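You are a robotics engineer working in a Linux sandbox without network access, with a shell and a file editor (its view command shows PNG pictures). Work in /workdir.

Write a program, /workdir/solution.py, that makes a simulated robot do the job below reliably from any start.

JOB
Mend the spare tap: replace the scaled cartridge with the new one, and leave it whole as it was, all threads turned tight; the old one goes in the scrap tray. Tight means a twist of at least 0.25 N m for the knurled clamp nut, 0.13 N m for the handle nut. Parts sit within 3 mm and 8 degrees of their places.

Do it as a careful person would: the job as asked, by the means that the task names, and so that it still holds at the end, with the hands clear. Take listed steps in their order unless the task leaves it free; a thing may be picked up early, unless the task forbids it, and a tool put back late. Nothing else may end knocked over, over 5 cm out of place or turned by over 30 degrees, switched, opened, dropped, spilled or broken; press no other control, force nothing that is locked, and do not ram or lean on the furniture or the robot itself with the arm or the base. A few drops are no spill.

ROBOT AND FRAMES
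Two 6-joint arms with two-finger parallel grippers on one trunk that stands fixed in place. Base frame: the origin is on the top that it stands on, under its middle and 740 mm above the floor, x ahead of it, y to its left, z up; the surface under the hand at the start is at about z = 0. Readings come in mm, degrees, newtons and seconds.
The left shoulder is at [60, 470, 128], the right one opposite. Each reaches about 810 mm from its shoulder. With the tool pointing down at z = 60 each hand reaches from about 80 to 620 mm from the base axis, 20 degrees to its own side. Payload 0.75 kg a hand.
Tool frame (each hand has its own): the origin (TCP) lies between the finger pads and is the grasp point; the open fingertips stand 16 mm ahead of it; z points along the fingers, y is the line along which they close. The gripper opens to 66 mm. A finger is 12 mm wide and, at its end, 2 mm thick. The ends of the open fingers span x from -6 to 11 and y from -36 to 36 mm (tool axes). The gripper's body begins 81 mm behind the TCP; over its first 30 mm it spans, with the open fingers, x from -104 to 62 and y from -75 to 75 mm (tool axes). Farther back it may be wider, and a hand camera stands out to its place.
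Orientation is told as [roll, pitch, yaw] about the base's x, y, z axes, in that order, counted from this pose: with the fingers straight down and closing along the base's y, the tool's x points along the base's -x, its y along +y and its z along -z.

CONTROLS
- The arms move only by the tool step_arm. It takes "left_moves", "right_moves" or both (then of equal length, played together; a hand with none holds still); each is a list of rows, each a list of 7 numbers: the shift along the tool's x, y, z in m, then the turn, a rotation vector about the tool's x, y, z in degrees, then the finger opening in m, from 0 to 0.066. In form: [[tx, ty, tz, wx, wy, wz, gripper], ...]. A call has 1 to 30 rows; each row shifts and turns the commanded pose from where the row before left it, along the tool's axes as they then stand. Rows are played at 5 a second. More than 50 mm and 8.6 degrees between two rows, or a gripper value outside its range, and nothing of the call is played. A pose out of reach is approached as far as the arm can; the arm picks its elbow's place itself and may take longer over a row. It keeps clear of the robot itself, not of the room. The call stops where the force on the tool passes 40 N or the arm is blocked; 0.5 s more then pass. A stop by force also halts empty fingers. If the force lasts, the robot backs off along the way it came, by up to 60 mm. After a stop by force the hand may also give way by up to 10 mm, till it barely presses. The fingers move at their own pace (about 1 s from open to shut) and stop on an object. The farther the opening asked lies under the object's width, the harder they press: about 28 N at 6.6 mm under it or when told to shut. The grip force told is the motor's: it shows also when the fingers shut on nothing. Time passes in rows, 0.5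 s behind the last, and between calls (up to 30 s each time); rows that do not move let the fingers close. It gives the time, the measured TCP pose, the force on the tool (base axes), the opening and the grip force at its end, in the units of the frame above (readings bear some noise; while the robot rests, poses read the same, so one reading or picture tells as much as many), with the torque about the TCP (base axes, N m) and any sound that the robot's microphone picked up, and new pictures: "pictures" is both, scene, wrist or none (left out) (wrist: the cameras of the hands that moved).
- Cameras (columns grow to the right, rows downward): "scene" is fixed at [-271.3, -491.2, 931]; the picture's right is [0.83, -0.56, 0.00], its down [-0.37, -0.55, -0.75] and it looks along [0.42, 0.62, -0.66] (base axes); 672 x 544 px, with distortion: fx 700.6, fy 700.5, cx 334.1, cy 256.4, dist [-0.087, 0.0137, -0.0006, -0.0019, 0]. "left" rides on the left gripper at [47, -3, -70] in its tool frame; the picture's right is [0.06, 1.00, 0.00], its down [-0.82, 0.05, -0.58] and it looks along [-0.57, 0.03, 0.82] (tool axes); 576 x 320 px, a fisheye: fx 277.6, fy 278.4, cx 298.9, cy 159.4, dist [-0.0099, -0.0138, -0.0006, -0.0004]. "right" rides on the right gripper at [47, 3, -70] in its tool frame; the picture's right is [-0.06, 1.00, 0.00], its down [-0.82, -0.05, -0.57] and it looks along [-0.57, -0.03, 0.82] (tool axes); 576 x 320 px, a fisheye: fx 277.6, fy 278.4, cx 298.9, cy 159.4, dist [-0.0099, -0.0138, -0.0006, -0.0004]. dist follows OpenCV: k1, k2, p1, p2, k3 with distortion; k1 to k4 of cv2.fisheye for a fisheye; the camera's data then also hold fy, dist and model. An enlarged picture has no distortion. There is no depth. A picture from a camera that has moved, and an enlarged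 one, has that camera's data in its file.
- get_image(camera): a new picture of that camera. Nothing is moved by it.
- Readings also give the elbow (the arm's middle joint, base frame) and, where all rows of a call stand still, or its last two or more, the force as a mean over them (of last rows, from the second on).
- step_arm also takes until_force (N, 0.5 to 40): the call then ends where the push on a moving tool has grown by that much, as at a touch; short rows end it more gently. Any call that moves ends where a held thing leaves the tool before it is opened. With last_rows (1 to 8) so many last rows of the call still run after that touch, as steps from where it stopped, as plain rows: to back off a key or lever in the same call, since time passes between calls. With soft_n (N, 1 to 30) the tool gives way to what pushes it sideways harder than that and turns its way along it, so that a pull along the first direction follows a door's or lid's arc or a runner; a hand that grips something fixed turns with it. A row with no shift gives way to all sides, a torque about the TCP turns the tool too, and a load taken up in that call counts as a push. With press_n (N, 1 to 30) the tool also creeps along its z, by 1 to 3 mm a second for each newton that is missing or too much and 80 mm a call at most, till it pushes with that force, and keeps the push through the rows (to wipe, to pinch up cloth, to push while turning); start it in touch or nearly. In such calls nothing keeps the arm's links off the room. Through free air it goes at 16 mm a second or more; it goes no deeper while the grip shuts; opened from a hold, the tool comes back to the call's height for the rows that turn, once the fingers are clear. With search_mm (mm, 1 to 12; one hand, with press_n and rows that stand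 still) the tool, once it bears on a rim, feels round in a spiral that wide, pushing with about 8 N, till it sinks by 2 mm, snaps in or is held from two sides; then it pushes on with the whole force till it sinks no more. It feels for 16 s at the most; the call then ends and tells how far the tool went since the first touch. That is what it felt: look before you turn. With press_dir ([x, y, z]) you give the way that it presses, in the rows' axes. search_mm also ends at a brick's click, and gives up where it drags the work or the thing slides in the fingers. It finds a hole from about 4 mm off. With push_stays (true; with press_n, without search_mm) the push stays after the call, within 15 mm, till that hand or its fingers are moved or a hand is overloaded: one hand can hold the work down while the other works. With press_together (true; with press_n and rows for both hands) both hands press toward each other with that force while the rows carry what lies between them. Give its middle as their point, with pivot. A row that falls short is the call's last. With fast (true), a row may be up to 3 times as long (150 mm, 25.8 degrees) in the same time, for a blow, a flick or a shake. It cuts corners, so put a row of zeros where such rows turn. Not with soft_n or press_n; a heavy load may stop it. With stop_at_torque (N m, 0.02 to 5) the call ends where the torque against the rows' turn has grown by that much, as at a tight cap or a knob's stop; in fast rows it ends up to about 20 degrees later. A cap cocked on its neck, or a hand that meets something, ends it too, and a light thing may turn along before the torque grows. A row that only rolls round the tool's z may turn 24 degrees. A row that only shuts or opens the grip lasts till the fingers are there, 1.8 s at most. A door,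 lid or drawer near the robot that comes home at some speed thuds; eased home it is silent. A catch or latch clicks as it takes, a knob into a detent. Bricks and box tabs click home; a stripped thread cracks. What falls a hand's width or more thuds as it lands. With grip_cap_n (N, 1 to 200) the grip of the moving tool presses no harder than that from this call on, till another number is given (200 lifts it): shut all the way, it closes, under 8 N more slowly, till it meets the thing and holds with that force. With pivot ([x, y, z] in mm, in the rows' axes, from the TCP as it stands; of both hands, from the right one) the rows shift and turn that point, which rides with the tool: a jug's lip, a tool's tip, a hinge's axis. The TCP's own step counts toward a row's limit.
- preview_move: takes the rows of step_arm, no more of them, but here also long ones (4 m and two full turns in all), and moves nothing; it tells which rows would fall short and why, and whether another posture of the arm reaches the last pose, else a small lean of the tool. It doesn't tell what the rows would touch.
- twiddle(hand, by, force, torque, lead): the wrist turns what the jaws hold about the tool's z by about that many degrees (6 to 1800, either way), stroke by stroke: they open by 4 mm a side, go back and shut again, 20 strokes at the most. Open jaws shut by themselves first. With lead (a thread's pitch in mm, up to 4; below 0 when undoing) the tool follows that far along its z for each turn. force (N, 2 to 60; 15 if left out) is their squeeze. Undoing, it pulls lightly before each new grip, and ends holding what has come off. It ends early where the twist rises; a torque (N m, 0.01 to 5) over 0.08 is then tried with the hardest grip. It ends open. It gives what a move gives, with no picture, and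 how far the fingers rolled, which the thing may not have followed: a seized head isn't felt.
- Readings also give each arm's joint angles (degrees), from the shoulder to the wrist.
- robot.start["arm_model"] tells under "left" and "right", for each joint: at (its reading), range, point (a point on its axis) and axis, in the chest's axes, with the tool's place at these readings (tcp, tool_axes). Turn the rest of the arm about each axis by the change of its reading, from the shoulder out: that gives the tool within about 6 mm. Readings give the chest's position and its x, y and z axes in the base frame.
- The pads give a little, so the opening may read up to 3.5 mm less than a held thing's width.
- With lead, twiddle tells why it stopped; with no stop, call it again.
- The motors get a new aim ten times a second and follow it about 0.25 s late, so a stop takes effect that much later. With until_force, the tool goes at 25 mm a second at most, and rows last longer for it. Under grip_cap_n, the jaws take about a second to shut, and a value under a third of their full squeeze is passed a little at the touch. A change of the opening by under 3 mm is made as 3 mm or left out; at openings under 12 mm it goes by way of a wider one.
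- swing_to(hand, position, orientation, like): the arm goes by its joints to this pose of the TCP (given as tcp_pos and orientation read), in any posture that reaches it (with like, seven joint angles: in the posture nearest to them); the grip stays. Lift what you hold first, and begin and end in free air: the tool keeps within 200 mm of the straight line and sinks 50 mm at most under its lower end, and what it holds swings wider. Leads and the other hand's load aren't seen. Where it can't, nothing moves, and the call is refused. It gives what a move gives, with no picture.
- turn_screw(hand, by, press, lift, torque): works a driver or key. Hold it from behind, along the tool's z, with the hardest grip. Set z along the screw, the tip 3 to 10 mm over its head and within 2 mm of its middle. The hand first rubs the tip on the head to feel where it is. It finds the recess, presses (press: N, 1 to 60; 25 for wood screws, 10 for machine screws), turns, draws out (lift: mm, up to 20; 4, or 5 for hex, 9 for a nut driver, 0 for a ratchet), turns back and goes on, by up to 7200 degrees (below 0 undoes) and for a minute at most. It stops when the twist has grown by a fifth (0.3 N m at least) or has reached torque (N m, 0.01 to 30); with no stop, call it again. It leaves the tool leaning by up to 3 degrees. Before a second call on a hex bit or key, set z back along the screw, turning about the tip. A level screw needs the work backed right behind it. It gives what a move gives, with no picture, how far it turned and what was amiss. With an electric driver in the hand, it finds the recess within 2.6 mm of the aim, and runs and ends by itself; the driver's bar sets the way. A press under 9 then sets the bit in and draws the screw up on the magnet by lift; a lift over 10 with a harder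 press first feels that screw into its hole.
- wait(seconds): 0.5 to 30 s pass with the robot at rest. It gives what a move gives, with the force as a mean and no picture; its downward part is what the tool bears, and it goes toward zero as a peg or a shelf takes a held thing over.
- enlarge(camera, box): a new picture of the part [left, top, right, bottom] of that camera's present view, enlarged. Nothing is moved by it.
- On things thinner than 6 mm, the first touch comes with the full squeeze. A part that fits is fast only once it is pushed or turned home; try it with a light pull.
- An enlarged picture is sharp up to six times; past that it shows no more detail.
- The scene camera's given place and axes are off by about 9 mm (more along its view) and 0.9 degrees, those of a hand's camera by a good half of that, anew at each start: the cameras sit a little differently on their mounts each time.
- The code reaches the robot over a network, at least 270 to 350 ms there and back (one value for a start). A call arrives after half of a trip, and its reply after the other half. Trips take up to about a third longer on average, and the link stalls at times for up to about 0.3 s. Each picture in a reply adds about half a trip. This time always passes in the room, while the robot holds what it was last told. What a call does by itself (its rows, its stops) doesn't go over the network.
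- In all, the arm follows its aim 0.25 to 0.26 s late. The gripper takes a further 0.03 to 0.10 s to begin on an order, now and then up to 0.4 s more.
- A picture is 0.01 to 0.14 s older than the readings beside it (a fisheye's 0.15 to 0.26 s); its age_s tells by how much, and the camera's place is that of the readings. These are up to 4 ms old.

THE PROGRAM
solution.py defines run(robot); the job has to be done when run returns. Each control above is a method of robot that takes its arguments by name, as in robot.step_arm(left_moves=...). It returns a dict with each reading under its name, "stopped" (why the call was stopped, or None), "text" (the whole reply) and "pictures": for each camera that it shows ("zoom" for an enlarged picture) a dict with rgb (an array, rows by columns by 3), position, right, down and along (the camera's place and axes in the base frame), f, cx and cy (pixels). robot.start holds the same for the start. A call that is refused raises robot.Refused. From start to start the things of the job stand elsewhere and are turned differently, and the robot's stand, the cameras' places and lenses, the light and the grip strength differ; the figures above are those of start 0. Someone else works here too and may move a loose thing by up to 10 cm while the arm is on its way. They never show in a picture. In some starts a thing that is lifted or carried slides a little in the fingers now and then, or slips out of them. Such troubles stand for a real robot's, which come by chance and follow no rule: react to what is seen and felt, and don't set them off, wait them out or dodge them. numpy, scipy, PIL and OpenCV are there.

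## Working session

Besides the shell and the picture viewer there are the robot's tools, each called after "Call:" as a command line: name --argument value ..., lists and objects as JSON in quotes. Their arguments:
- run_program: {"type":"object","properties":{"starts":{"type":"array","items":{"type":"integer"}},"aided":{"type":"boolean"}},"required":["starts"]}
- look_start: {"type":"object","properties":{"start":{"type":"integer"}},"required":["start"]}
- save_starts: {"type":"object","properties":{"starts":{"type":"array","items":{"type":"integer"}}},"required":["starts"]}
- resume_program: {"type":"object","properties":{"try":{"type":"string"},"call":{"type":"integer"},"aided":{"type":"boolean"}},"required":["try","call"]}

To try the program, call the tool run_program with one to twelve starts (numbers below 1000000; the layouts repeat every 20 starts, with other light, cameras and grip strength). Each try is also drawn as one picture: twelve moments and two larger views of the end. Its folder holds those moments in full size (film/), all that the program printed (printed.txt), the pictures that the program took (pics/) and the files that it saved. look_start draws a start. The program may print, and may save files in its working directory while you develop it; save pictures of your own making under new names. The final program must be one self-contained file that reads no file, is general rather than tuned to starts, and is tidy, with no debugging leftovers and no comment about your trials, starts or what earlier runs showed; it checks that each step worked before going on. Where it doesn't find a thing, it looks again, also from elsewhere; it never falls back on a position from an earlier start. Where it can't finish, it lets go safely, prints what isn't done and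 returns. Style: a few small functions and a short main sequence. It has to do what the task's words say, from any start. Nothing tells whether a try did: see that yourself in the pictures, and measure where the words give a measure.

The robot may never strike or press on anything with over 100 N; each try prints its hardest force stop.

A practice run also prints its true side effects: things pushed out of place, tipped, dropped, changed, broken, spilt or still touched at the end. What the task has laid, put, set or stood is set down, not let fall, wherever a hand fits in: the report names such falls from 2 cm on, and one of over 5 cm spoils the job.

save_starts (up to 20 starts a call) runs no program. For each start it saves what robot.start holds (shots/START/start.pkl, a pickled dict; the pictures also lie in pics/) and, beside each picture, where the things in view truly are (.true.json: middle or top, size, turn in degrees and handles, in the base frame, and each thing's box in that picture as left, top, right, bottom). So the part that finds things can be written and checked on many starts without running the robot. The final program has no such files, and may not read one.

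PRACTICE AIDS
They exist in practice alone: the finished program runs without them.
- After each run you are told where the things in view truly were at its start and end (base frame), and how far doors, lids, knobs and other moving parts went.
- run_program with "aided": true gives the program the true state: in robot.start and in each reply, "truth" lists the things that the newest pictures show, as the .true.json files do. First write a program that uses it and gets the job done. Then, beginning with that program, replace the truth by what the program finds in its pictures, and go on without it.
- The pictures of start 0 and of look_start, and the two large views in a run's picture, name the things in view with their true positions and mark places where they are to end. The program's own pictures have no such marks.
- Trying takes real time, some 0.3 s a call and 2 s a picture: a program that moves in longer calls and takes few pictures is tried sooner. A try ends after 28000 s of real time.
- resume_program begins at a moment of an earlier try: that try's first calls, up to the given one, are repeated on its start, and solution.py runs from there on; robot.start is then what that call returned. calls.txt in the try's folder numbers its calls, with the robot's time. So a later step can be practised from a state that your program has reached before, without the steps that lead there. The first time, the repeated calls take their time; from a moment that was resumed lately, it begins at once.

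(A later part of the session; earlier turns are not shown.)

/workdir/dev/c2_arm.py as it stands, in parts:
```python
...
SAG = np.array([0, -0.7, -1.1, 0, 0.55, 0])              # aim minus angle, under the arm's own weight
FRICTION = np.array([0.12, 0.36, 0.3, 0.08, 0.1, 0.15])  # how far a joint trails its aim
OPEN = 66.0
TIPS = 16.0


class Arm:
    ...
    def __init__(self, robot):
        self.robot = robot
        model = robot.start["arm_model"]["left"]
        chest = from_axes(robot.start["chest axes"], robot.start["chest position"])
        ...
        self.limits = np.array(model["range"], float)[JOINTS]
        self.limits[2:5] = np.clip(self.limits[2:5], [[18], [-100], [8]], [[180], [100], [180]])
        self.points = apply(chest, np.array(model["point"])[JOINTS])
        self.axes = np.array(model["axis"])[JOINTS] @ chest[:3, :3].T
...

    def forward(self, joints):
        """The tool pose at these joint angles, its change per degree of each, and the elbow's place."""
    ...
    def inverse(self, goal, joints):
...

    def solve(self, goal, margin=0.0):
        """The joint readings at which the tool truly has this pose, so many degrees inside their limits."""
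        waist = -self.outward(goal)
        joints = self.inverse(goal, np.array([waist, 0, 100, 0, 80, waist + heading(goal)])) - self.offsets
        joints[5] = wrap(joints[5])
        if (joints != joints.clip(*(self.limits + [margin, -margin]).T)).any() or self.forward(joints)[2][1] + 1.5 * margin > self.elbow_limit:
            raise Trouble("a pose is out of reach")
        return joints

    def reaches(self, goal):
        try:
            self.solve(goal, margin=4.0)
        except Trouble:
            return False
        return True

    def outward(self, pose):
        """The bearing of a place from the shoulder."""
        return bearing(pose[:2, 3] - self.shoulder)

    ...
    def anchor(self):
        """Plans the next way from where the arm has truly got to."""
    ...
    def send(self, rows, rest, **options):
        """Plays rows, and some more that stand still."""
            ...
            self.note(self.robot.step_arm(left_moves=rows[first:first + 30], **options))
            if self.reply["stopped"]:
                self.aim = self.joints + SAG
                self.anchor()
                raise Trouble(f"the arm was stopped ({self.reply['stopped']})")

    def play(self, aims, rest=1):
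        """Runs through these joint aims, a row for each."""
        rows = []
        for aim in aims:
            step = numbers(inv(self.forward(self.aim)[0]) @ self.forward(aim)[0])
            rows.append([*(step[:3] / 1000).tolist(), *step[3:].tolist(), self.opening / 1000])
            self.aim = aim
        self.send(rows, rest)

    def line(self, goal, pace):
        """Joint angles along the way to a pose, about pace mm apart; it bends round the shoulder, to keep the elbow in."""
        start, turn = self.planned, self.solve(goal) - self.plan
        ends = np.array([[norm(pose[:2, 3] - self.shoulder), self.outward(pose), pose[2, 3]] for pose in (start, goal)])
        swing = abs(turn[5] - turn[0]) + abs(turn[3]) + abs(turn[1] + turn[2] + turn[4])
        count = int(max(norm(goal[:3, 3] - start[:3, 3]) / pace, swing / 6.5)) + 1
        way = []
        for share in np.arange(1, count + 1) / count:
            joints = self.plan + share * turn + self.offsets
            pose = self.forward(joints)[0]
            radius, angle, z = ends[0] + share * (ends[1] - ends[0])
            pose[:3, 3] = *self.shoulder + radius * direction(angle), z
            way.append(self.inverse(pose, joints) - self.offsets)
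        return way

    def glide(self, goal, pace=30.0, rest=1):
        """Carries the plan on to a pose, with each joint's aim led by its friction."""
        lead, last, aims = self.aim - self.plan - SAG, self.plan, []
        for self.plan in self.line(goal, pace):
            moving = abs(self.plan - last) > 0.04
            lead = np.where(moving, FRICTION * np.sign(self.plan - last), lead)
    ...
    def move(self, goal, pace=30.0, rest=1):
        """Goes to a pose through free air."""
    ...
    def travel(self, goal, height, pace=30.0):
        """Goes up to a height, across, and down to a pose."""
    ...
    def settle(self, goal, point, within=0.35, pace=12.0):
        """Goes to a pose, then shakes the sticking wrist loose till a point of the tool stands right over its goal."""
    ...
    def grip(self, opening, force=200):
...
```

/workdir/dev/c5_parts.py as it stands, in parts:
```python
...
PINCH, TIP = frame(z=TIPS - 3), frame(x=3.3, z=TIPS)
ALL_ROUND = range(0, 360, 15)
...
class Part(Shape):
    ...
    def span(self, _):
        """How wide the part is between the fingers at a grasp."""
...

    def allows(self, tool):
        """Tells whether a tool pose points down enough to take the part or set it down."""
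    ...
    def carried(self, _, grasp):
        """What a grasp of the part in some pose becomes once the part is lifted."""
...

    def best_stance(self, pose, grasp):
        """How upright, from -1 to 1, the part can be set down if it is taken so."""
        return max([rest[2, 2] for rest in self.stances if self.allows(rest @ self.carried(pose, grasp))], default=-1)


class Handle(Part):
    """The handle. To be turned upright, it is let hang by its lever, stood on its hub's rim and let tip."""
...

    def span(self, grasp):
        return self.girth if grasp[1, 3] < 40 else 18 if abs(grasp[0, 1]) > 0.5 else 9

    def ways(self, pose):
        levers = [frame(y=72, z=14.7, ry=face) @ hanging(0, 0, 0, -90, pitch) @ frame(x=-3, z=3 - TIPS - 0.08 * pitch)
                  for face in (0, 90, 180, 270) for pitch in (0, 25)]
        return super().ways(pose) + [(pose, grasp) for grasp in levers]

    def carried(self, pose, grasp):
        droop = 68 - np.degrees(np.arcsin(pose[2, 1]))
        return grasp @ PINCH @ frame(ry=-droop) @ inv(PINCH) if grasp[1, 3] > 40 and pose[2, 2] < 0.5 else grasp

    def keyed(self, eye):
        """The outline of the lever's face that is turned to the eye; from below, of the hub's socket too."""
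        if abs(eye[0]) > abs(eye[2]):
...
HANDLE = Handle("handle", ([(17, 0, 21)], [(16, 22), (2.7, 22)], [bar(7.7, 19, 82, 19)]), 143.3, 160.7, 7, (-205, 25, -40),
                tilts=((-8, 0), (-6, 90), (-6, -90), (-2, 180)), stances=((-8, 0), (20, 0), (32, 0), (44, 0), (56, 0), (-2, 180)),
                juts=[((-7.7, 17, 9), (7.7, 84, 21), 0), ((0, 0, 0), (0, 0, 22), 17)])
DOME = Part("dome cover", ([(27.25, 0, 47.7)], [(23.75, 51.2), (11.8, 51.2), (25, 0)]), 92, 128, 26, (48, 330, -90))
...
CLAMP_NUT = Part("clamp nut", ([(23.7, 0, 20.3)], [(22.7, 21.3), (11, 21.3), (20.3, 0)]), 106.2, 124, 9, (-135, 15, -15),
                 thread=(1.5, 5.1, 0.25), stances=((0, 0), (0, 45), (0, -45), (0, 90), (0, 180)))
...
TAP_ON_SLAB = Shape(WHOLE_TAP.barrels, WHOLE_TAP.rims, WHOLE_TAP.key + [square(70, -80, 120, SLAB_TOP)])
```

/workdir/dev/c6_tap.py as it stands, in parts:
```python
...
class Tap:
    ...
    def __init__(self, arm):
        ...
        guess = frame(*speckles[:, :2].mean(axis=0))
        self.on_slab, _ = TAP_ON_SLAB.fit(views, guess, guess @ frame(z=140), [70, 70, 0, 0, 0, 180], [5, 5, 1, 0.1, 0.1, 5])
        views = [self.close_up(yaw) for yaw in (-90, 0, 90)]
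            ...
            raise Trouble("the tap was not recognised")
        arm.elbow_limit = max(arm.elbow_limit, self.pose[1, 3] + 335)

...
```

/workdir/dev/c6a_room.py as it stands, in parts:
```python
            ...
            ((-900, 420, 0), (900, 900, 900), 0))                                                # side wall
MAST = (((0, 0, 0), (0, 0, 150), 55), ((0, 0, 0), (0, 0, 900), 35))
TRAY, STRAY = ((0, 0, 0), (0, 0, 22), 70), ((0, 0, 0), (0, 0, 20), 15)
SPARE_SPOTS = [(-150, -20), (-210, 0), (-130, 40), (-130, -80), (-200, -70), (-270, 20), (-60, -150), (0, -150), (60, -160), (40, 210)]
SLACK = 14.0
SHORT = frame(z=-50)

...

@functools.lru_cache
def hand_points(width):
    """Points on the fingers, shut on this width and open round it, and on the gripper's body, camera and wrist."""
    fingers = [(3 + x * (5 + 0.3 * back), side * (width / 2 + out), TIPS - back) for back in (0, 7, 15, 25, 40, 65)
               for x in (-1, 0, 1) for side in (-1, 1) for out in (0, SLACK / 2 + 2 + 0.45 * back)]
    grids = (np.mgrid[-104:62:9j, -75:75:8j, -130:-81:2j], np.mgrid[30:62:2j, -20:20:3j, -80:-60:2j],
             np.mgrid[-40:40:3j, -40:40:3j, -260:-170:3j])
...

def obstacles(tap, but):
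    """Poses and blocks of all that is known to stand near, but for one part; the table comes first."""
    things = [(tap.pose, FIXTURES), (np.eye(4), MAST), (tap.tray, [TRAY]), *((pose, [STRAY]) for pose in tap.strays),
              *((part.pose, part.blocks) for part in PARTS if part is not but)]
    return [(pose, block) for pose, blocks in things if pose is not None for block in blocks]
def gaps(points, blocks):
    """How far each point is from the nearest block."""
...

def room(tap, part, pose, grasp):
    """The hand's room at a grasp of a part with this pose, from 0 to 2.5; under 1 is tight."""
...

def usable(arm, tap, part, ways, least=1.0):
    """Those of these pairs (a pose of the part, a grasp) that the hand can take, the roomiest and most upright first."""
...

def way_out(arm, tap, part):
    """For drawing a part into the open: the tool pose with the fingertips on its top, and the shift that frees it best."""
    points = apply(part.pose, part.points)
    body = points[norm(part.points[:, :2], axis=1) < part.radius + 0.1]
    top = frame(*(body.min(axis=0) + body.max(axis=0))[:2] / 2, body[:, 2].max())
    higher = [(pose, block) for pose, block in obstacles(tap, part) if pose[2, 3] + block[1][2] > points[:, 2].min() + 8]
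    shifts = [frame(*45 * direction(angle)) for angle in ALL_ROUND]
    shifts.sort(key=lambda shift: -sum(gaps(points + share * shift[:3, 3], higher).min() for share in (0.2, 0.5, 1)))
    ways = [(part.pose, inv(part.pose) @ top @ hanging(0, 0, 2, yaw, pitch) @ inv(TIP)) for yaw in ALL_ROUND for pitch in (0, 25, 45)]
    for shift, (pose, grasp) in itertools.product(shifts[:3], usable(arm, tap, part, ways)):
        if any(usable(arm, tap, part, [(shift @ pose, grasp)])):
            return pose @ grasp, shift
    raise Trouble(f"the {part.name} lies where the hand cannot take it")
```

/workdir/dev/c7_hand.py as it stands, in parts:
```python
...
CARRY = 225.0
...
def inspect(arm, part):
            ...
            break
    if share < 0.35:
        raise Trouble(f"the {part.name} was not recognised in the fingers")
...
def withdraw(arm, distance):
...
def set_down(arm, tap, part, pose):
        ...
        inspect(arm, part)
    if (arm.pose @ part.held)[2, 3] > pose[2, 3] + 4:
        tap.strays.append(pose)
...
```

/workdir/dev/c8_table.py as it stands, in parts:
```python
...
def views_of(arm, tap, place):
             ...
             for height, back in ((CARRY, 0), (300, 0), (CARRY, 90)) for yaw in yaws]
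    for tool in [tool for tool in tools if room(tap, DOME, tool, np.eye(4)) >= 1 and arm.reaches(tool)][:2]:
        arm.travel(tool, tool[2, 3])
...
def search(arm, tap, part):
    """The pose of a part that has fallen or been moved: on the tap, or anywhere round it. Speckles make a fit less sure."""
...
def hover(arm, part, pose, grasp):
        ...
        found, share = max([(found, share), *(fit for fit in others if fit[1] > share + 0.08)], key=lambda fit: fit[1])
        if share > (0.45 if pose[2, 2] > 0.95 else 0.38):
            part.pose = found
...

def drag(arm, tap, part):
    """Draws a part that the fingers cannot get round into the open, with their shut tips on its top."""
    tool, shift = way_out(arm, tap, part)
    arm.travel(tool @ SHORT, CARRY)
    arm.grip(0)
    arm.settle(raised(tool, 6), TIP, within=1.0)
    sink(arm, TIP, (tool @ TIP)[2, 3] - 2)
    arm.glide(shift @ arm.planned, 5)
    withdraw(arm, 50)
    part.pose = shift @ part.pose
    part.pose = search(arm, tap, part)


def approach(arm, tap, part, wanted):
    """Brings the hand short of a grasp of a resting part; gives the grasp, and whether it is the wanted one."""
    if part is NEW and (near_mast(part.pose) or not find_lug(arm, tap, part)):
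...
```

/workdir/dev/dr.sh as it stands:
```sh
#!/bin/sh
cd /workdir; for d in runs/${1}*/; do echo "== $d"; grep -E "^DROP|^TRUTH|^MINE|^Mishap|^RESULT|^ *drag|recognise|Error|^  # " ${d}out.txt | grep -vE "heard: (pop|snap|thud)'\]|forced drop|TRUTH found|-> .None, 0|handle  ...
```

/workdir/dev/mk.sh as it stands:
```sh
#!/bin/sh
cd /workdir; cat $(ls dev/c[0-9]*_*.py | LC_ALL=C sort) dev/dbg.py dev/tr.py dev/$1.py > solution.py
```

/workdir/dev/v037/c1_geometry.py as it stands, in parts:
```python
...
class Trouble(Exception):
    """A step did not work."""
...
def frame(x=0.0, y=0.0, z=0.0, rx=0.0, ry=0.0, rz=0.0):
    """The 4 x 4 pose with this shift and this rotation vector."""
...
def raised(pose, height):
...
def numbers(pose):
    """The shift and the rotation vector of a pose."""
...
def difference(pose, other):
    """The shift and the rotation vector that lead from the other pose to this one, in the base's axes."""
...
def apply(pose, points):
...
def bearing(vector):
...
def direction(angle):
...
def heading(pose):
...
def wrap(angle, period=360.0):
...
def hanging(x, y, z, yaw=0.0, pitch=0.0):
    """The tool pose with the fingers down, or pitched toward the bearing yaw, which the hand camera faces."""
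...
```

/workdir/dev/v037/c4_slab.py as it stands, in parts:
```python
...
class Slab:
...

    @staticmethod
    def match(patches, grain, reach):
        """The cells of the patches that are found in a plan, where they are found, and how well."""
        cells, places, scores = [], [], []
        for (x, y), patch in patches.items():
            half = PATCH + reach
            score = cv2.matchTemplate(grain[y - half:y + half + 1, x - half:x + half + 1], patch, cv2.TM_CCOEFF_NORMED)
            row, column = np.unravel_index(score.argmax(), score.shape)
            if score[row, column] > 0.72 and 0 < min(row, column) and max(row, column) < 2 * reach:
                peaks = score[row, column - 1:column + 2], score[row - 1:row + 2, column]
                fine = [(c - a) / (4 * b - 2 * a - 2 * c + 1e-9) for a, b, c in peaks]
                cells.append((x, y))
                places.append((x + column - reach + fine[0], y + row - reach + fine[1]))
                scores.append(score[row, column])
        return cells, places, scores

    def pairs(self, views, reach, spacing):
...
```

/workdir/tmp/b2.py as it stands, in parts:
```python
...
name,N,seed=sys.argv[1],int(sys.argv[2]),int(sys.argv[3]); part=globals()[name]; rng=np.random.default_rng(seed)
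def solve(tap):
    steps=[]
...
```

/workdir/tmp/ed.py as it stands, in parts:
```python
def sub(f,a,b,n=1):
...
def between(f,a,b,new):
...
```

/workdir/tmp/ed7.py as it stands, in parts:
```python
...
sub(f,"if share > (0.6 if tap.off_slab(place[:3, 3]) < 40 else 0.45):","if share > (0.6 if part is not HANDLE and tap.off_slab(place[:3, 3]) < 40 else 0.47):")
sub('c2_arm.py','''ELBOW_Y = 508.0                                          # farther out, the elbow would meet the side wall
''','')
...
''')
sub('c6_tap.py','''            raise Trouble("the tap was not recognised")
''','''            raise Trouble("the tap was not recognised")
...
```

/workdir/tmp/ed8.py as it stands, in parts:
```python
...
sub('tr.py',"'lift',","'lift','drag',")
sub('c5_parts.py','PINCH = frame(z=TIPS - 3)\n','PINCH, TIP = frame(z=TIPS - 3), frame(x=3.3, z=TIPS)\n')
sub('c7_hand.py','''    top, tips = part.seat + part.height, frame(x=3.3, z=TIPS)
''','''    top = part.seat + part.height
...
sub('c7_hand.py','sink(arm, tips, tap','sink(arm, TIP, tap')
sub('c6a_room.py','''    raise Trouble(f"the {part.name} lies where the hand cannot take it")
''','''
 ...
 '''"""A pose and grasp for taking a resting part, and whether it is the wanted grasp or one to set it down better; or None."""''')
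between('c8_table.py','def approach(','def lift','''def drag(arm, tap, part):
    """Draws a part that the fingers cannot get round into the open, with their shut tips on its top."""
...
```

```bash
cd /workdir && head -20 runs/043_start0/out.txt | cut -c1-400
```

```text
Traceback (most recent call last):
  File "solution.py", line 1644, in dev_run
    try: main(spy)
         ~~~~^^^^^
  File "solution.py", line 1729, in main
    a.move(hanging(60,230,120,0))
    ~~~~~~^^^^^^^^^^^^^^^^^^^^^^^
  File "solution.py", line 272, in move
    self.glide(goal, pace, rest)
    ~~~~~~~~~~^^^^^^^^^^^^^^^^^^
  File "solution.py", line 262, in glide
    for self.plan in self.line(goal, pace):
                     ~~~~~~~~~^^^^^^^^^^^^
  File "solution.py", line 246, in line
    start, turn = self.planned, self.solve(goal) - self.plan
                                ~~~~~~~~~~^^^^^^
  File "solution.py", line 187, in solve
    raise Trouble("a pose is out of reach")
<run_path>.Trouble: a pose is out of reach
cpu 0.597329598
```

```bash
cd /workdir && sed -i '/a.move(hanging(60,230/d' dev/e15.py && sh dev/mk.sh e15
```

```text
(no output)
```

Call:
run_program --starts '[0]' --aided true

```text
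start 0: the program ran to its end; ended at 32 s after 80 calls; force stops 0; side effects: none; picture: runs/044_start0/film.png
truly, at the start (base frame, mm): new cartridge middle [69.0, 69.0, 41.0], turned -1.0 degrees; tap handle middle [270.0, 237.0, 154.0], turned -180.0 degrees; dome cover middle [270.0, 202.0, 117.0], turned 180.0 degrees; handle nut middle [270.0, 203.0, 174.0], turned -180.0 degrees; scrap top [287.0, -13.0, 4.0], turned 125.0 degrees; water filter base middle [270.0, -518.0, 34.0], turned -90.0 degrees; housing seal middle [405.0, -427.0, 19.0], turned -90.0 degrees; housing seal middle [405.0, -517.0, 19.0], turned -90.0 degrees; sediment cartridge middle [305.0, -282.0, 50.0], turned -90.0 degrees; seal rest middle [405.0, -517.0, 8.0], turned -90.0 degrees; carbon cartridge middle [205.0, -282.0, 50.0], turned -90.0 degrees; mineral cartridge middle [405.0, -282.0, 50.0], turned -90.0 degrees; housing seal middle [405.0, -607.0, 19.0], turned -90.0 degrees; spare tap body middle [270.0, 243.0, 58.0], turned 180.0 degrees; leaflet middle [576.0, -517.0, 133.0], turned -90.0 degrees; flow knob middle [325.0, -203.0, 13.0], turned -90.0 degrees
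truly, at the end (base frame, mm): new cartridge middle [69.0, 69.0, 41.0], turned -1.0 degrees; tap handle middle [270.0, 237.0, 154.0], turned -180.0 degrees; dome cover middle [270.0, 202.0, 117.0], turned 180.0 degrees; handle nut middle [270.0, 203.0, 174.0], turned -180.0 degrees; scrap top [287.0, -13.0, 4.0], turned 125.0 degrees; water filter base middle [270.0, -518.0, 34.0], turned -90.0 degrees; housing seal middle [405.0, -427.0, 19.0], turned -90.0 degrees; housing seal middle [405.0, -517.0, 19.0], turned -90.0 degrees; sediment cartridge middle [305.0, -282.0, 50.0], turned -90.0 degrees; seal rest middle [405.0, -517.0, 8.0], turned -90.0 degrees; carbon cartridge middle [205.0, -282.0, 50.0], turned -90.0 degrees; mineral cartridge middle [405.0, -282.0, 50.0], turned -90.0 degrees; housing seal middle [405.0, -607.0, 19.0], turned -90.0 degrees; spare tap body middle [270.0, 243.0, 58.0], turned 180.0 degrees; leaflet middle [576.0, -517.0, 133.0], turned -90.0 degrees; flow knob middle [325.0, -203.0, 13.0], turned -90.0 degrees
```

```bash
cd /workdir && (head -8 runs/044_start0/out.txt | cut -c1-600; grep "^RES" runs/044_start0/out.txt)
```

```text
left hand would fall short: row 1, 2, 3, 4, 5, 6, 7, 8, 9, 10, 11, 12, 13, 14, 15, 16, 17, 18, 19, 20, 21, 22, 23, 24, 25, 26, 27, 28, 29, 30 (row 1: joint 6 at its end (1 is at the shoulder); short by 107.0 mm and 31.0 degrees; no clear posture reaches the last pose from here)
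RES 30 0 ['-225:260o', '-195:260o', '-165:165B', '-135:165B', '-105:140B', '-75:135B', '-45:155B', '-15:170B', '15:165B', '45:165B']
left hand would fall short: row 1, 2, 3, 4, 5, 6, 7, 8, 9, 10, 11, 12, 13, 14, 15, 16, 17, 18, 19, 20, 21, 22, 23, 24, 25, 26, 27, 28, 29, 30 (row 1: joint 6 at its end (1 is at the shoulder); short by 94.0 mm and 27.0 degrees; no clear posture reaches the last pose from here)
RES 30 25 ['-225:260o', '-195:260o', '-165:175B', '-135:190B', '-105:190B', '-75:195B', '-45:180B', '-15:190B', '15:160B', '45:145B']
left hand would fall short: row 1, 2, 3, 4, 5, 6, 7, 8, 9, 10, 11, 12, 13, 14, 15, 16, 17, 18, 19, 20, 21, 22, 23, 24, 25, 26, 27, 28, 29, 30 (row 1: joint 6 at its end (1 is at the shoulder); short by 83.0 mm and 25.0 degrees; no clear posture reaches the last pose from here)
RES 30 45 ['-225:260o', '-195:260o', '-165:180B', '-135:210B', '-105:200B', '-75:210B', '-45:215B', '-15:190B', '15:155B', '45:140B']
left hand would fall short: row 1, 2, 3, 4, 5, 6, 7, 8, 9, 10, 11, 12, 13, 14, 15, 16, 17, 18, 19, 20, 21, 22, 23, 24, 25, 26, 27, 28, 29, 30 (row 1: joint 6 at its end (1 is at the shoulder); short by 118.0 mm and 35.0 degrees; no clear posture reaches the last pose from here)
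RES 30 -25 ['-225:260o', '-195:260o', '-165:165B', '-135:145B', '-105:125B', '-75:115B', '-45:135B', '-15:160B', '15:175B', '45:190B']
RES 30 0 ['-225:260o', '-195:260o', '-165:165B', '-135:165B', '-105:140B', '-75:135B', '-45:155B', '-15:170B', '15:165B', '45:165B']
RES 30 25 ['-225:260o', '-195:260o', '-165:175B', '-135:190B', '-105:190B', '-75:195B', '-45:180B', '-15:190B', '15:160B', '45:145B']
RES 30 45 ['-225:260o', '-195:260o', '-165:180B', '-135:210B', '-105:200B', '-75:210B', '-45:215B', '-15:190B', '15:155B', '45:140B']
RES 30 -25 ['-225:260o', '-195:260o', '-165:165B', '-135:145B', '-105:125B', '-75:115B', '-45:135B', '-15:160B', '15:175B', '45:190B']
RES 110 0 ['-225:260o', '-195:260o', '-165:-', '-135:-', '-105:-', '-75:-', '-45:-', '-15:-', '15:-', '45:-']
RES 110 25 ['-225:260o', '-195:260o', '-165:140B', '-135:130B', '-105:115B', '-75:-', '-45:120B', '-15:135B', '15:135B', '45:130B']
RES 110 45 ['-225:260o', '-195:260o', '-165:135B', '-135:145B', '-105:145B', '-75:150B', '-45:150B', '-15:130B', '15:140B', '45:130B']
RES 110 -25 ['-225:260o', '-195:260o', '-165:-', '-135:-', '-105:-', '-75:-', '-45:-', '-15:-', '15:135B', '45:115B']
```

```bash
cd /workdir && mkdir -p dev/v042 && cp dev/c[0-9]*_*.py dev/v042/ && cat > tmp/ed2.py <<'EOF'
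exec(open('/workdir/tmp/ed.py').read())
sub('c2_arm.py',"""        self.limits[2:5] = np.clip(self.limits[2:5], [[18], [-100], [8]], [[180], [100], [180]])
""","""        self.limits[:5] = np.clip(self.limits[:5], POSTURE[:, :1], POSTURE[:, 1:])
""")
sub('c2_arm.py',"""OPEN = 66.0
""","""POSTURE = np.array([(-40, 140), (-46, 70), (18, 180), (-100, 100), (8, 180)])   # the angles that keep the hand in front
OPEN = 66.0
""")
between('c2_arm.py','    def solve(','    def outward(','''    def solve(self, goal, margin=0.0):
        """The joint readings at which the tool truly has this pose, so many degrees inside their limits."""
        waist = -self.outward(goal)
        joints = self.inverse(goal, np.array([waist, 0, 100, 0, 80, waist + heading(goal)])) - self.offsets
        joints[5] = wrap(joints[5])
        if (joints != joints.clip(*(self.limits + [margin, -margin]).T)).any():
            raise Trouble("a pose is out of reach")
        return joints

    def elbow_room(self, joints):
        return self.elbow_limit - self.forward(joints)[2][1]

    def reaches(self, goal):
        try:
            return self.elbow_room(self.solve(goal, margin=4.0)) > 6
        except Trouble:
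            return False

''')
sub('c2_arm.py','''            if self.reply["stopped"]:
                self.aim = self.joints + SAG
                self.anchor()
                raise Trouble(f"the arm was stopped ({self.reply['stopped']})")
''','''            if self.reply["stopped"] or "would meet" in self.reply["text"]:
                self.aim = self.joints + SAG
                self.anchor()
                raise Trouble(f"the arm was stopped ({self.reply['stopped'] or 'it would meet the robot'})")
''')
between('c2_arm.py','    def play(','    def glide(','''    def play(self, aims, rest=1):
        """Runs through these joint aims, with a row for each, or more where one would be too long."""
        rows = []
        for aim in aims:
            way = difference(self.forward(aim)[0], self.forward(self.aim)[0])
            poses = [self.forward(joints)[0] for joints in np.linspace(self.aim, aim, int(max(norm(way[:3]) / 45, norm(way[3:]) / 8)) + 2)]
            for step in (numbers(inv(pose) @ after) for pose, after in zip(poses, poses[1:])):
                rows.append([*(step[:3] / 1000).tolist(), *step[3:].tolist(), self.opening / 1000])
            self.aim = aim
        self.send(rows, rest)

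    def line(self, goal, pace):
        """Joint angles along the way to a pose, about pace mm apart; it bends round the shoulder, to keep the elbow in."""
        start, turn = self.planned, self.solve(goal) - self.plan
        ends = np.array([[norm(pose[:2, 3] - self.shoulder), self.outward(pose), pose[2, 3]] for pose in (start, goal)])
        swing = abs(turn[5] - turn[0]) + abs(turn[3]) + abs(turn[1] + turn[2] + turn[4])
        count = int(max(norm(goal[:3, 3] - start[:3, 3]) / pace, swing / 6.5)) + 1
        for share in np.arange(1, count + 1) / count:
            joints = self.plan + share * turn + self.offsets
            pose = self.forward(joints)[0]
            radius, angle, z = ends[0] + share * (ends[1] - ends[0])
            for bend in range(0, 150, 3):
                pose[:3, 3] = *self.shoulder + (radius + bend) * direction(angle), z
                joints = self.inverse(pose, joints)
                if self.elbow_room(joints - self.offsets) > 0:
                    break
            yield joints - self.offsets

''')
sub('c2_arm.py',"for self.plan in self.line(goal, pace):","for self.plan in list(self.line(goal, pace)):")
sub('c6_tap.py',"self.pose[1, 3] + 335)","self.pose[1, 3] + 340)")
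sub('c6_tap.py',"self.on_slab, _ = TAP_ON_SLAB.fit","self.on_slab, rough = TAP_ON_SLAB.fit")
sub('c6_tap.py',"if share < 0.35:","if rough < 0.45 or share < 0.3:")
sub('c6a_room.py',"""MAST = (((0, 0, 0), (0, 0, 150), 55), ((0, 0, 0), (0, 0, 900), 35))
""","""MAST = (((0, 0, 0), (0, 0, 150), 55), ((0, 0, 0), (0, 0, 900), 35))
PEDESTAL = (((0, 0, 0), (0, 0, 190), 68),)
""")
sub('c6a_room.py',"""(np.eye(4), MAST), (tap.tray, [TRAY]), *((pose, [STRAY]) for pose in tap.strays),
              *((part.pose""","""(np.eye(4), MAST), (frame(*tap.arm.shoulder), PEDESTAL), (tap.tray, [TRAY]),
              *((pose, [STRAY]) for pose in tap.strays), *((part.pose""")
sub('c7_hand.py',"> pose[2, 3] + 4:","> pose[2, 3] + 8:")
sub('c8_table.py',"(0.45 if pose[2, 2] > 0.95 else 0.38)","(0.45 if pose[2, 2] > 0.95 else 0.28)")
between('c5_parts.py','    def span(self, grasp):','    def carried(self, pose, grasp):','''    def span(self, grasp):
        hub, lever = (self.girth, 18) if abs(grasp[0, 1]) + abs(grasp[1, 1]) > 0.5 else (22, 9)
        return hub if grasp[1, 3] < 40 else lever

    def ways(self, pose):
        """Besides round the hub, the fingers may close on the lever's end or on the hub's faces."""
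        levers = [frame(y=72, z=14.7, ry=face) @ hanging(0, 0, 0, -90, pitch) @ frame(x=-3, z=3 - TIPS - 0.08 * pitch)
                  for face in (0, 90, 180, 270) for pitch in (0, 25)]
        faces = [frame(z=11, ry=face) @ hanging(0, 0, 0, yaw, pitch) @ frame(x=-3, z=6 - TIPS)
                 for face in (90, 270) for yaw in (-90, 90) for pitch in (0, 25, -25)]
        return super().ways(pose) + [(pose, grasp) for grasp in levers + faces]

''')
sub('c5_parts.py',"""tilts=((-8, 0), (-6, 90), (-6, -90), (-2, 180)), stances=((-8, 0), (20, 0), (32, 0), (44, 0), (56, 0), (-2, 180)),""",
"""tilts=((-8, 0), (-6, 90), (-6, -90), (-2, 180)),
                stances=((-8, 0), (20, 0), (32, 0), (44, 0), (56, 0), (-6, 90), (-6, -90), (-2, 180)),""")
EOF
python3 tmp/ed2.py && cat tmp/b2.py
```

```text
__name__='x'; exec(open('tmp/b1.py').read())
name,N,seed=sys.argv[1],int(sys.argv[2]),int(sys.argv[3]); part=globals()[name]; rng=np.random.default_rng(seed)
def solve(tap):
    steps=[]
    for _ in range(6):
        w=way_up(a,tap,part,part.grasp)
        if w is None:
            try: tool,shift=way_out(a,tap,part)
            except Trouble: return steps+['FAIL']
            part.pose=shift@part.pose; steps.append('DRAG%d/%d'%(bearing(shift[:2,3]),lean(tool)))
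            if tap.off_slab(part.pose[:3,3])>0 and part.pose[2,3]>32 and (part.pose@part.middle)[2,3]>38: part.pose=raised(part.pose,-33)
            continue
        pose,grasp,good=w
        r=room(tap,part,pose,grasp); tight='!' if r<1 else ''
        if good: return steps+['take'+tight]
        g=part.carried(pose,grasp); place=resting_place(a,tap,part,g); tight+='h'*(g is not grasp)+'/%d'%lean(place@g)
        steps.append('L%d%s>%d(%d,%d)'%(lean(pose@grasp),tight,np.degrees(np.arccos(place[2,2].clip(-1,1))),*(inv(tap.pose)@place@part.middle)[:2,3].round()))
        if not any(np.isclose(place[2,2],r[2,2],atol=.02) for r in part.rests):
            rest=part.rests[0]
            place=frame(*(place@part.middle)[:2,3],rz=heading(place))@rest
        part.pose=place
    return steps+['LOOP']
C=collections.Counter(); n=0
while n<N:
    s=rng.integers(20); tap=setup(s,COVERS.index(part)); k=rng.integers(len(part.rests))
    xy=rng.normal([-40,0],[80,80]); p=tap.pose@frame(*xy,rz=rng.uniform(0,360))@part.rests[k]
    c=apply(p,[0,15,11] if part is HANDLE else part.middle[:3,3]); on=tap.off_slab(c)<-3
    if on: p=raised(p,SLAB_TOP)
    B=obstacles(tap,part)[1:]
    if gaps(apply(raised(p,.5),part.points),B).min()<=0 or xy[0]>100: continue
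    n+=1; part.pose=p; t=time.time(); out=solve(tap); C[(int(k),bool(on),out[-1][:4])]+=1
    print(s,'rest',k,'slab' if on else '    ',rel(tap,part,p),' '.join(out),'%.0fs'%(time.time()-t),flush=True)
print(sorted(C.items()))
```

```bash
cd /workdir && cat tmp/b1.py | head -30; (timeout 500 python3 tmp/b2.py HANDLE 40 1 > tmp/o1.txt 2>&1 &  timeout 500 python3 tmp/b2.py HANDLE 40 2 > tmp/o2.txt 2>&1; wait); grep -hE "FAIL|LOOP|DRAG|Error|^\[" tmp/o1.txt tmp/o2.txt | cut -c1-220; wc -l tmp/o1.txt tmp/o2.txt
```

```text
exec(open('dev/off.py').read())
import time,collections
st,log,K=load('032_start3'); a=Arm(Fake(st))
LAY=pickle.load(open('tmp/layouts.pkl','rb'))
def setup(s,upto):
    t,new,yaw,tray=LAY[s]
    a.elbow_limit=max(508,t[1]+335); tap=Tap.__new__(Tap); tap.drift=np.eye(4); tap.on_slab=frame(*t); tap.tray=frame(*(t+tray),4); tap.strays=[]
    for p in PARTS: p.pose=tap.pose@frame(z=p.seat)
    NEW.pose=frame(*(t+new),rz=yaw)
    for p in COVERS[:upto]: p.pose=next(places_for(a,tap,p,p.grasp,p.stances[0]))
    return tap
def rel(tap,part,pose): p=inv(tap.pose)@pose; return '(%d,%d,y%d)'%(*(p@part.middle)[:2,3].round(),round(heading(p)))
if __name__=='__main__':
  for s in range(20):
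    t=time.time(); tap=setup(s,5); out=[]; p0=NEW.pose
    txt=' '.join(rel(tap,p,p.pose)+'r%.1f/j%d'%(room(tap,p,p.pose,p.grasp),a.solve(p.pose@p.grasp)[5]) for p in (HANDLE,CLAMP_NUT))
    OLD.pose=tap.tray
    for q in range(0,360,90):
        NEW.pose=p0@frame(rz=q)
        try:
            pose,grasp,good=way_up(a,tap,NEW,NEW.grasp if not near_mast(p0) else None); place=None if good else resting_place(a,tap,NEW,grasp)
            o='ok' if place is None else 'L%d>%s'%(lean(pose@grasp),rel(tap,NEW,place))
            if place is not None:
                NEW.pose=place; o+='s%d'%sum(any(usable(a,tap,NEW,NEW.turned(NEW.pose,NEW.grasp,[u]))) for u in (90,0,-90,180,45,-45))
            out.append(o)
        except Trouble as e: out.append('FAIL')
    print(s,txt,sorted(set(out)),'%.1fs'%(time.time()-t))
AttributeError: 'Tap' object has no attribute 'arm'
AttributeError: 'Tap' object has no attribute 'arm'
  8 tmp/o1.txt
  8 tmp/o2.txt
 16 total
```

```bash
cd /workdir && sed -i 's/t\[1\]+335); tap=Tap.__new__(Tap);/t[1]+340); tap=Tap.__new__(Tap); tap.arm=a;/' tmp/b1.py; (timeout 500 python3 tmp/b2.py HANDLE 45 1 > tmp/o1.txt 2>&1 &  timeout 500 sh -c "python3 tmp/b1.py > tmp/o3.txt 2>&1; python3 tmp/b2.py HANDLE 35 2" > tmp/o2.txt 2>&1; wait); grep -hE "FAIL|LOOP|DRAG|Error|^\[" tmp/o1.txt tmp/o2.txt | cut -c1-220; wc -l tmp/o1.txt tmp/o2.txt; cat tmp/o3.txt | cut -c1-150
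```

```text
9 rest 3      (-159,-9,y-122) L48/48>178(-150,-20) L48/48>178(-150,-20) L48/48>178(-150,-20) L48/48>178(-150,-20) L48/48>178(-150,-20) L48/48>178(-150,-20) LOOP 26s
7 rest 1      (30,-91,y-70) DRAG-135/0 L6/6>90(-150,-20) L6h/59>32(-150,-20) take 3s
17 rest 3      (-118,-24,y-169) L48/48>178(-150,-20) L48/48>178(-150,-20) L48/48>178(-150,-20) L48/48>178(-150,-20) L48/48>178(-150,-20) L48/48>178(-150,-20) LOOP 19s
13 rest 0      (-109,50,y33) DRAG180/24 take 3s
12 rest 0      (-112,-15,y138) DRAG-120/24 take! 6s
15 rest 3 slab (6,-60,y-67) L48/48>178(-150,-20) L48/48>178(-150,-20) L48/48>178(-150,-20) L48/48>178(-150,-20) L48/48>178(-150,-20) L48/48>178(-150,-20) LOOP 16s
[((0, False, 'take'), 8), ((0, True, 'take'), 7), ((1, False, 'take'), 5), ((1, True, 'take'), 5), ((2, False, 'take'), 6), ((2, True, 'take'), 4), ((3, False, 'LOOP'), 2), ((3, False, 'take'), 6), ((3, True, 'LOOP'), 1)
15 rest 1      (-95,71,y5) DRAG180/24 L6/6>90(-150,-20) L6h/59>32(-150,-20) take 5s
5 rest 0      (-117,134,y31) DRAG-150/24 L18/18>7(-205,25) take 5s
16 rest 2      (-105,16,y168) DRAG180/0 L6h/59>32(-150,-20) take 2s
18 rest 1      (-149,-64,y-104) DRAG119/0 L6h/59>32(-150,-20) take 3s
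[((0, False, 'take'), 3), ((0, True, 'take'), 6), ((1, False, 'take'), 6), ((1, True, 'take'), 4), ((2, False, 'take'), 2), ((2, True, 'take'), 5), ((3, False, 'take'), 6), ((3, True, 'take'), 3)]
  46 tmp/o1.txt
  36 tmp/o2.txt
  82 total
0 (-205,25,y-40)r2.5/j133 (-135,15,y-15)r2.5/j148 ['L25>(-125,-50,y0)s6', 'L25>(-125,-50,y45)s6', 'L25>(-125,-50,y60)s6'] 4.1s
1 (-205,25,y-40)r2.5/j133 (-135,15,y-15)r2.5/j150 ['L14>(-125,-50,y0)s5', 'L14>(-125,-50,y60)s5', 'L14>(-125,-50,y75)s4'] 4.8s
2 (-205,25,y-40)r2.5/j120 (-135,15,y-15)r2.5/j138 ['L0>(-125,-50,y0)s6'] 5.1s
3 (-205,25,y-40)r2.5/j133 (-135,15,y-15)r2.5/j150 ['ok'] 0.1s
4 (-205,25,y-40)r2.5/j133 (-135,15,y-15)r2.5/j150 ['L0>(-125,-50,y0)s5'] 7.2s
5 (-205,25,y-40)r2.5/j133 (-135,15,y-15)r2.5/j148 ['L0>(-125,-50,y0)s6', 'ok'] 1.8s
6 (-205,25,y-40)r2.5/j133 (-135,15,y-15)r2.5/j150 ['L0>(-125,-50,y0)s5'] 9.7s
7 (-205,25,y-40)r2.5/j123 (-135,15,y-15)r2.5/j142 ['ok'] 0.1s
8 (-205,25,y-40)r2.5/j133 (-135,15,y-15)r2.5/j148 ['ok'] 0.1s
9 (-205,25,y-40)r2.5/j120 (-135,15,y-15)r2.5/j138 ['ok'] 0.1s
10 (-205,25,y-40)r2.5/j120 (-135,15,y-15)r2.5/j138 ['ok'] 0.1s
11 (-205,25,y-40)r2.5/j123 (-135,15,y-15)r2.5/j142 ['L35>(-125,-50,y0)s6', 'L35>(-125,-50,y75)s6', 'L35>(-125,-50,y90)s6'] 24.4s
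12 (-205,25,y-40)r1.7/j133 (-130,40,y105)r2.5/j-91 ['ok'] 0.2s
13 (-205,25,y-40)r2.5/j133 (-135,15,y-15)r2.5/j150 ['L0>(-125,-50,y0)s5'] 9.4s
14 (-205,25,y-40)r2.5/j133 (-135,15,y-15)r2.5/j148 ['L0>(-125,-50,y0)s6'] 6.2s
15 (-205,25,y-40)r2.5/j133 (-135,15,y-15)r2.5/j150 ['ok'] 0.1s
16 (-205,25,y-40)r2.5/j133 (-135,15,y-15)r2.5/j148 ['L0>(-125,-50,y0)s6'] 4.8s
17 (-205,25,y-40)r2.5/j133 (-135,15,y-15)r2.5/j150 ['ok'] 0.1s
18 (-205,25,y-40)r2.5/j133 (-135,15,y-15)r2.5/j150 ['L15>(-125,-50,y0)s5', 'L15>(-125,-50,y105)s5', 'L15>(-125,-50,y90)s5'] 5.2s
19 (-205,25,y-40)r2.5/j133 (-135,15,y-15)r2.1/j150 ['L0>(-125,-50,y0)s5'] 6.1s
```

```bash
cd /workdir && cat > tmp/ed3.py <<'EOF'
exec(open('/workdir/tmp/ed.py').read())
sub('c5_parts.py','''    def keyed(self, eye):
        """The outline of the lever's''','''    def best_stance(self, pose, grasp):
        best = super().best_stance(pose, grasp)
        return best if best > 0.5 else -1

    def keyed(self, eye):
        """The outline of the lever's''')
between('c6a_room.py','@functools.lru_cache','    grids = ','''@functools.lru_cache
def hand_points(shut, opened):
    """Points on the fingers at these two openings, and on the gripper's body, camera and wrist."""
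    fingers = [(3 + x * (5 + 0.3 * back), side * y, TIPS - back) for back in (0, 7, 15, 25, 40, 65)
               for x in (-1, 0, 1) for side in (-1, 1) for y in (shut / 2, opened / 2 + 2 + 0.45 * back)]
''')
sub('c6a_room.py','def obstacles(tap, but):','def obstacles(tap, but=None):')
between('c6a_room.py','def room(tap','def usable(','''def clearance(tap, tool, points, blocks):
    """The room that these points of the hand have at a tool pose, from 0 to 2.5; under 1 is tight."""
    x, _, z = apply(inv(tap.pose) @ tool, points).T
    toward_leaflet = (x - 0.58 * z).max() - 100
    return min(2.5, 2.5 - toward_leaflet / 55, (gaps(apply(tool, points), blocks) / (2.3 - 0.08 * points[:, 2])).min())


def room(tap, part, pose, grasp):
    """The hand's room at a grasp of a part with this pose."""
    tool, span = pose @ grasp, part.span(grasp)
    if not part.allows(tool):
        return 0.0
    juts = [(pose, block) for block in part.juts if gaps(apply(tool, [(3, 0, TIPS - 3)]), [(pose, block)]) > 3]
    return clearance(tap, tool, hand_points(span, span + SLACK), obstacles(tap, part) + juts)


''')
between('c6a_room.py','def way_out(',None,'''def way_out(arm, tap, part):
    """For pushing a part into the open: the tool pose with the shut fingertips beside it, and the shift that frees it best."""
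    points, centre, fist = apply(part.pose, part.points), apply(part.pose, (0, 0, 11)), hand_points(0, 0)
    level, everything, others = points[:, 2].min(), obstacles(tap), obstacles(tap, part)
    higher = [(pose, block) for pose, block in others if pose[2, 3] + block[1][2] > level + 8]
    shifts = [frame(*55 * direction(angle)) for angle in ALL_ROUND]
    shifts.sort(key=lambda shift: -sum(gaps(points + share * shift[:3, 3], higher).min() for share in (0.1, 0.4, 0.8)))
    for shift, pitch, yaw in itertools.product(shifts[:10], (0, 25, 45), ALL_ROUND):
        way = frame(*centre[:2], rz=bearing(shift[:2, 3]))
        x, y, _ = apply(inv(way), points).T
        tool = way @ hanging(x[abs(y) < 10].min() - 12, 0, level + 7, yaw, pitch) @ inv(TIP)
        if all(clearance(tap, pose, fist, blocks) >= 1 and arm.reaches(pose)
               for pose, blocks in ((tool, everything), (tool @ SHORT, everything), (shift @ tool, others))):
            return tool, shift
    raise Trouble(f"the {part.name} lies where the hand cannot take it")
''')
sub('c8_table.py','''    for tool in [tool for tool in tools if room(tap, DOME, tool, np.eye(4)) >= 1 and arm.reaches(tool)][:2]:''',
'''    for tool in [tool for tool in tools if clearance(tap, tool, hand_points(0, OPEN), obstacles(tap)) >= 1 and arm.reaches(tool)][:2]:''')
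between('c8_table.py','def drag(','def approach(','''def push(arm, tap, part):
    """Pushes a part that the fingers cannot get round into the open, and finds it again."""
    tool, shift = way_out(arm, tap, part)
    arm.travel(tool @ SHORT, CARRY)
    arm.grip(0)
    arm.move(tool, 8)
    arm.move(shift @ tool, 5)
    withdraw(arm, 50)
    part.pose = frame(*0.7 * shift[:2, 3]) @ part.pose
    part.pose = search(arm, tap, part)


''')
sub('c8_table.py','            drag(arm, tap, part)','            push(arm, tap, part)')
sub('tr.py',"'drag'","'push'")
sub('dr.sh',"drag","push")
EOF
python3 tmp/ed3.py; sed -i 's/part.pose=shift@part.pose; steps/part.pose=frame(*0.7*shift[:2,3])@part.pose; steps/' tmp/b2.py; (timeout 550 python3 tmp/b2.py HANDLE 60 1 > tmp/o1.txt 2>&1 &  timeout 550 sh -c "python3 tmp/b2.py HANDLE 35 2; python3 tmp/b2.py CLAMP_NUT 25 2" > tmp/o2.txt 2>&1; wait); grep -hE "FAIL|LOOP|DRAG|Error|^\[" tmp/o1.txt tmp/o2.txt | cut -c1-220; wc -l tmp/o1.txt tmp/o2.txt
```

```text
7 rest 1      (30,-91,y-70) DRAG0/0 L6!h/59>32(-150,-20) take 2s
13 rest 0      (-109,50,y33) FAIL 4s
12 rest 0      (-112,-15,y138) FAIL 4s
18 rest 1      (-150,174,y31) DRAG29/25 DRAG44/25 DRAG44/45 DRAG135/25 FAIL 6s
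13 rest 1      (-158,-159,y-3) FAIL 2s
[((0, False, 'FAIL'), 2), ((0, False, 'take'), 7), ((0, True, 'take'), 8), ((1, False, 'FAIL'), 2), ((1, False, 'take'), 9), ((1, True, 'take'), 6), ((2, False, 'take'), 6), ((2, True, 'take'), 5), ((3, False, 'take'), 9
15 rest 1      (-95,71,y5) FAIL 2s
5 rest 0      (-117,134,y31) DRAG135/45 L18/18>7(-205,25) take 3s
16 rest 2      (-105,16,y168) FAIL 1s
18 rest 1      (-149,-64,y-104) DRAG165/0 FAIL 5s
[((0, False, 'take'), 3), ((0, True, 'take'), 6), ((1, False, 'FAIL'), 2), ((1, False, 'take'), 4), ((1, True, 'take'), 4), ((2, False, 'FAIL'), 1), ((2, False, 'take'), 1), ((2, True, 'take'), 5), ((3, False, 'take'), 6
[((0, False, 'take'), 6), ((0, True, 'take'), 7), ((1, False, 'take'), 3), ((1, True, 'take'), 3), ((2, False, 'take'), 3), ((2, True, 'take'), 3)]
  61 tmp/o1.txt
  62 tmp/o2.txt
 123 total
```

```bash
cd /workdir && cat > tmp/ed4.py <<'EOF'
exec(open('/workdir/tmp/ed.py').read())
sub('c5_parts.py','''    def allows(self, tool):''','''    def handholds(self):
        """Pairs (grasp, opening) by which the part might be dragged unseen: with the shut fingertips in its hole."""
        return [(over @ hanging(0, 0, self.height - 6, yaw, pitch) @ inv(TIP), 0)
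                for pitch in (0, 20) for over in (np.eye(4), self.over) for yaw in ALL_ROUND]

    def allows(self, tool):''')
between('c5_parts.py','''    def ways(self, pose):
        """Besides''','    def carried(self, pose, grasp):','''    @staticmethod
    def lever_grasps(y, yaw, pitches):
        return [frame(y=y, z=14.7, ry=face) @ hanging(0, 0, 0, yaw, pitch) @ frame(x=-3, z=3 - TIPS - 0.08 * abs(pitch))
                for pitch in pitches for face in (0, 90, 180, 270)]

    def ways(self, pose):
        """Besides round the hub, the fingers may close on the lever's end or on the hub's faces."""
        faces = [frame(z=11, ry=face) @ hanging(0, 0, 0, yaw, pitch) @ frame(x=-3, z=6 - TIPS)
                 for face in (90, 270) for yaw in (-90, 90) for pitch in (0, 25, -25)]
        return super().ways(pose) + [(pose, grasp) for grasp in self.lever_grasps(72, -90, (0, 25)) + faces]

    def handholds(self):
        return [(grasp, self.span(grasp) + SLACK) for y in (45, 60, 76) for yaw in (-90, 90)
                for grasp in self.lever_grasps(y, yaw, (0, 20, -20, 40))]

''')
sub('c6a_room.py',"SLACK = 14.0\n","")
sub('c2_arm.py',"TIPS = 16.0\n","TIPS = 16.0\nSLACK = 14.0    # how much wider than a part the fingers open\n")
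between('c6a_room.py','def way_out(',None,'''def way_out(arm, tap, part):
    """For dragging a part into the open: the tool pose, the fingers' opening, and the shift that frees the part best."""
    points, others = apply(part.pose, part.points), obstacles(tap, part)
    higher = [(pose, block) for pose, block in others if pose[2, 3] + block[1][2] > points[:, 2].min() + 8]
    shifts = [frame(*45 * direction(angle)) for angle in ALL_ROUND]
    shifts.sort(key=lambda shift: -sum(gaps(points + share * shift[:3, 3], higher).min() for share in (0.2, 0.5, 1)))
    for least, shift, (grasp, opening) in itertools.product((1.0, 0.3), shifts[:6], part.handholds()):
        tool = part.pose @ grasp
        if part.allows(tool) and all(clearance(tap, pose, hand_points(0, opening), others) >= least and arm.reaches(pose)
                                     for pose in (tool, tool @ SHORT, shift @ tool)):
            return tool, opening, shift
    raise Trouble(f"the {part.name} lies where the hand cannot take it")
''')
between('c8_table.py','def push(','def approach(','''def drag(arm, tap, part):
    """Draws a part that cannot be taken where it lies into the open, and finds it again."""
    tool, opening, shift = way_out(arm, tap, part)
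    arm.travel(tool @ SHORT, CARRY)
    arm.grip(opening)
    arm.settle(tool, TIP, within=1.0)
    arm.grip(0)
    arm.move(raised(shift @ tool, 2), 6)
    arm.grip(opening)
    withdraw(arm, 50)
    part.pose = shift @ part.pose
    part.pose = search(arm, tap, part)


''')
sub('c8_table.py','            push(arm, tap, part)','            drag(arm, tap, part)')
sub('tr.py',"'push'","'drag'")
sub('dr.sh',"push","drag")
EOF
python3 tmp/ed4.py; sed -i 's/part.pose=frame(\*0.7\*shift\[:2,3\])@part.pose; steps/part.pose=shift@part.pose; steps/; s/tool,shift=way_out/tool,_,shift=way_out/' tmp/b2.py; (timeout 550 python3 tmp/b2.py HANDLE 80 1 > tmp/o1.txt 2>&1 &  timeout 550 sh -c "python3 tmp/b2.py HANDLE 35 2; python3 tmp/b2.py CLAMP_NUT 60 3" > tmp/o2.txt 2>&1; wait); grep -hE "FAIL|LOOP|DRAG|Error" tmp/o1.txt tmp/o2.txt | cut -c1-220; wc -l tmp/o1.txt tmp/o2.txt
```

```text
7 rest 1      (30,-91,y-70) FAIL 1s
13 rest 0      (-109,50,y33) DRAG180/7 take 2s
12 rest 0      (-112,-15,y138) FAIL 5s
18 rest 1      (-150,174,y31) FAIL 1s
13 rest 1      (-158,-159,y-3) FAIL 1s
15 rest 2 slab (-65,45,y16) DRAG135/6 FAIL 2s
[((0, False, 'FAIL'), 1), ((0, False, 'take'), 10), ((0, True, 'take'), 10), ((1, False, 'FAIL'), 3), ((1, False, 'take'), 8), ((1, True, 'take'), 6), ((2, False, 'take'), 8), ((2, True, 'FAIL'), 1), ((2, True, 'take'), 
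15 rest 1      (-95,71,y5) FAIL 2s
5 rest 0      (-117,134,y31) FAIL 3s
16 rest 2      (-105,16,y168) DRAG165/26 L6h/59>32(-150,-20) take 1s
18 rest 1      (-149,-64,y-104) FAIL 1s
[((0, False, 'FAIL'), 1), ((0, False, 'take'), 2), ((0, True, 'take'), 6), ((1, False, 'FAIL'), 2), ((1, False, 'take'), 4), ((1, True, 'take'), 4), ((2, False, 'take'), 2), ((2, True, 'take'), 5), ((3, False, 'take'), 6
13 rest 1 slab (49,-16,y-109) FAIL 0s
10 rest 1 slab (63,-3,y95) FAIL 0s
3 rest 1 slab (-48,1,y-48) FAIL 0s
8 rest 1 slab (-51,66,y-76) FAIL 0s
[((0, False, 'take'), 16), ((0, True, 'take'), 4), ((1, False, 'take'), 11), ((1, True, 'FAIL'), 4), ((1, True, 'take'), 9), ((2, False, 'take'), 7), ((2, True, 'take'), 9)]
   81 tmp/o1.txt
   97 tmp/o2.txt
  178 total
```

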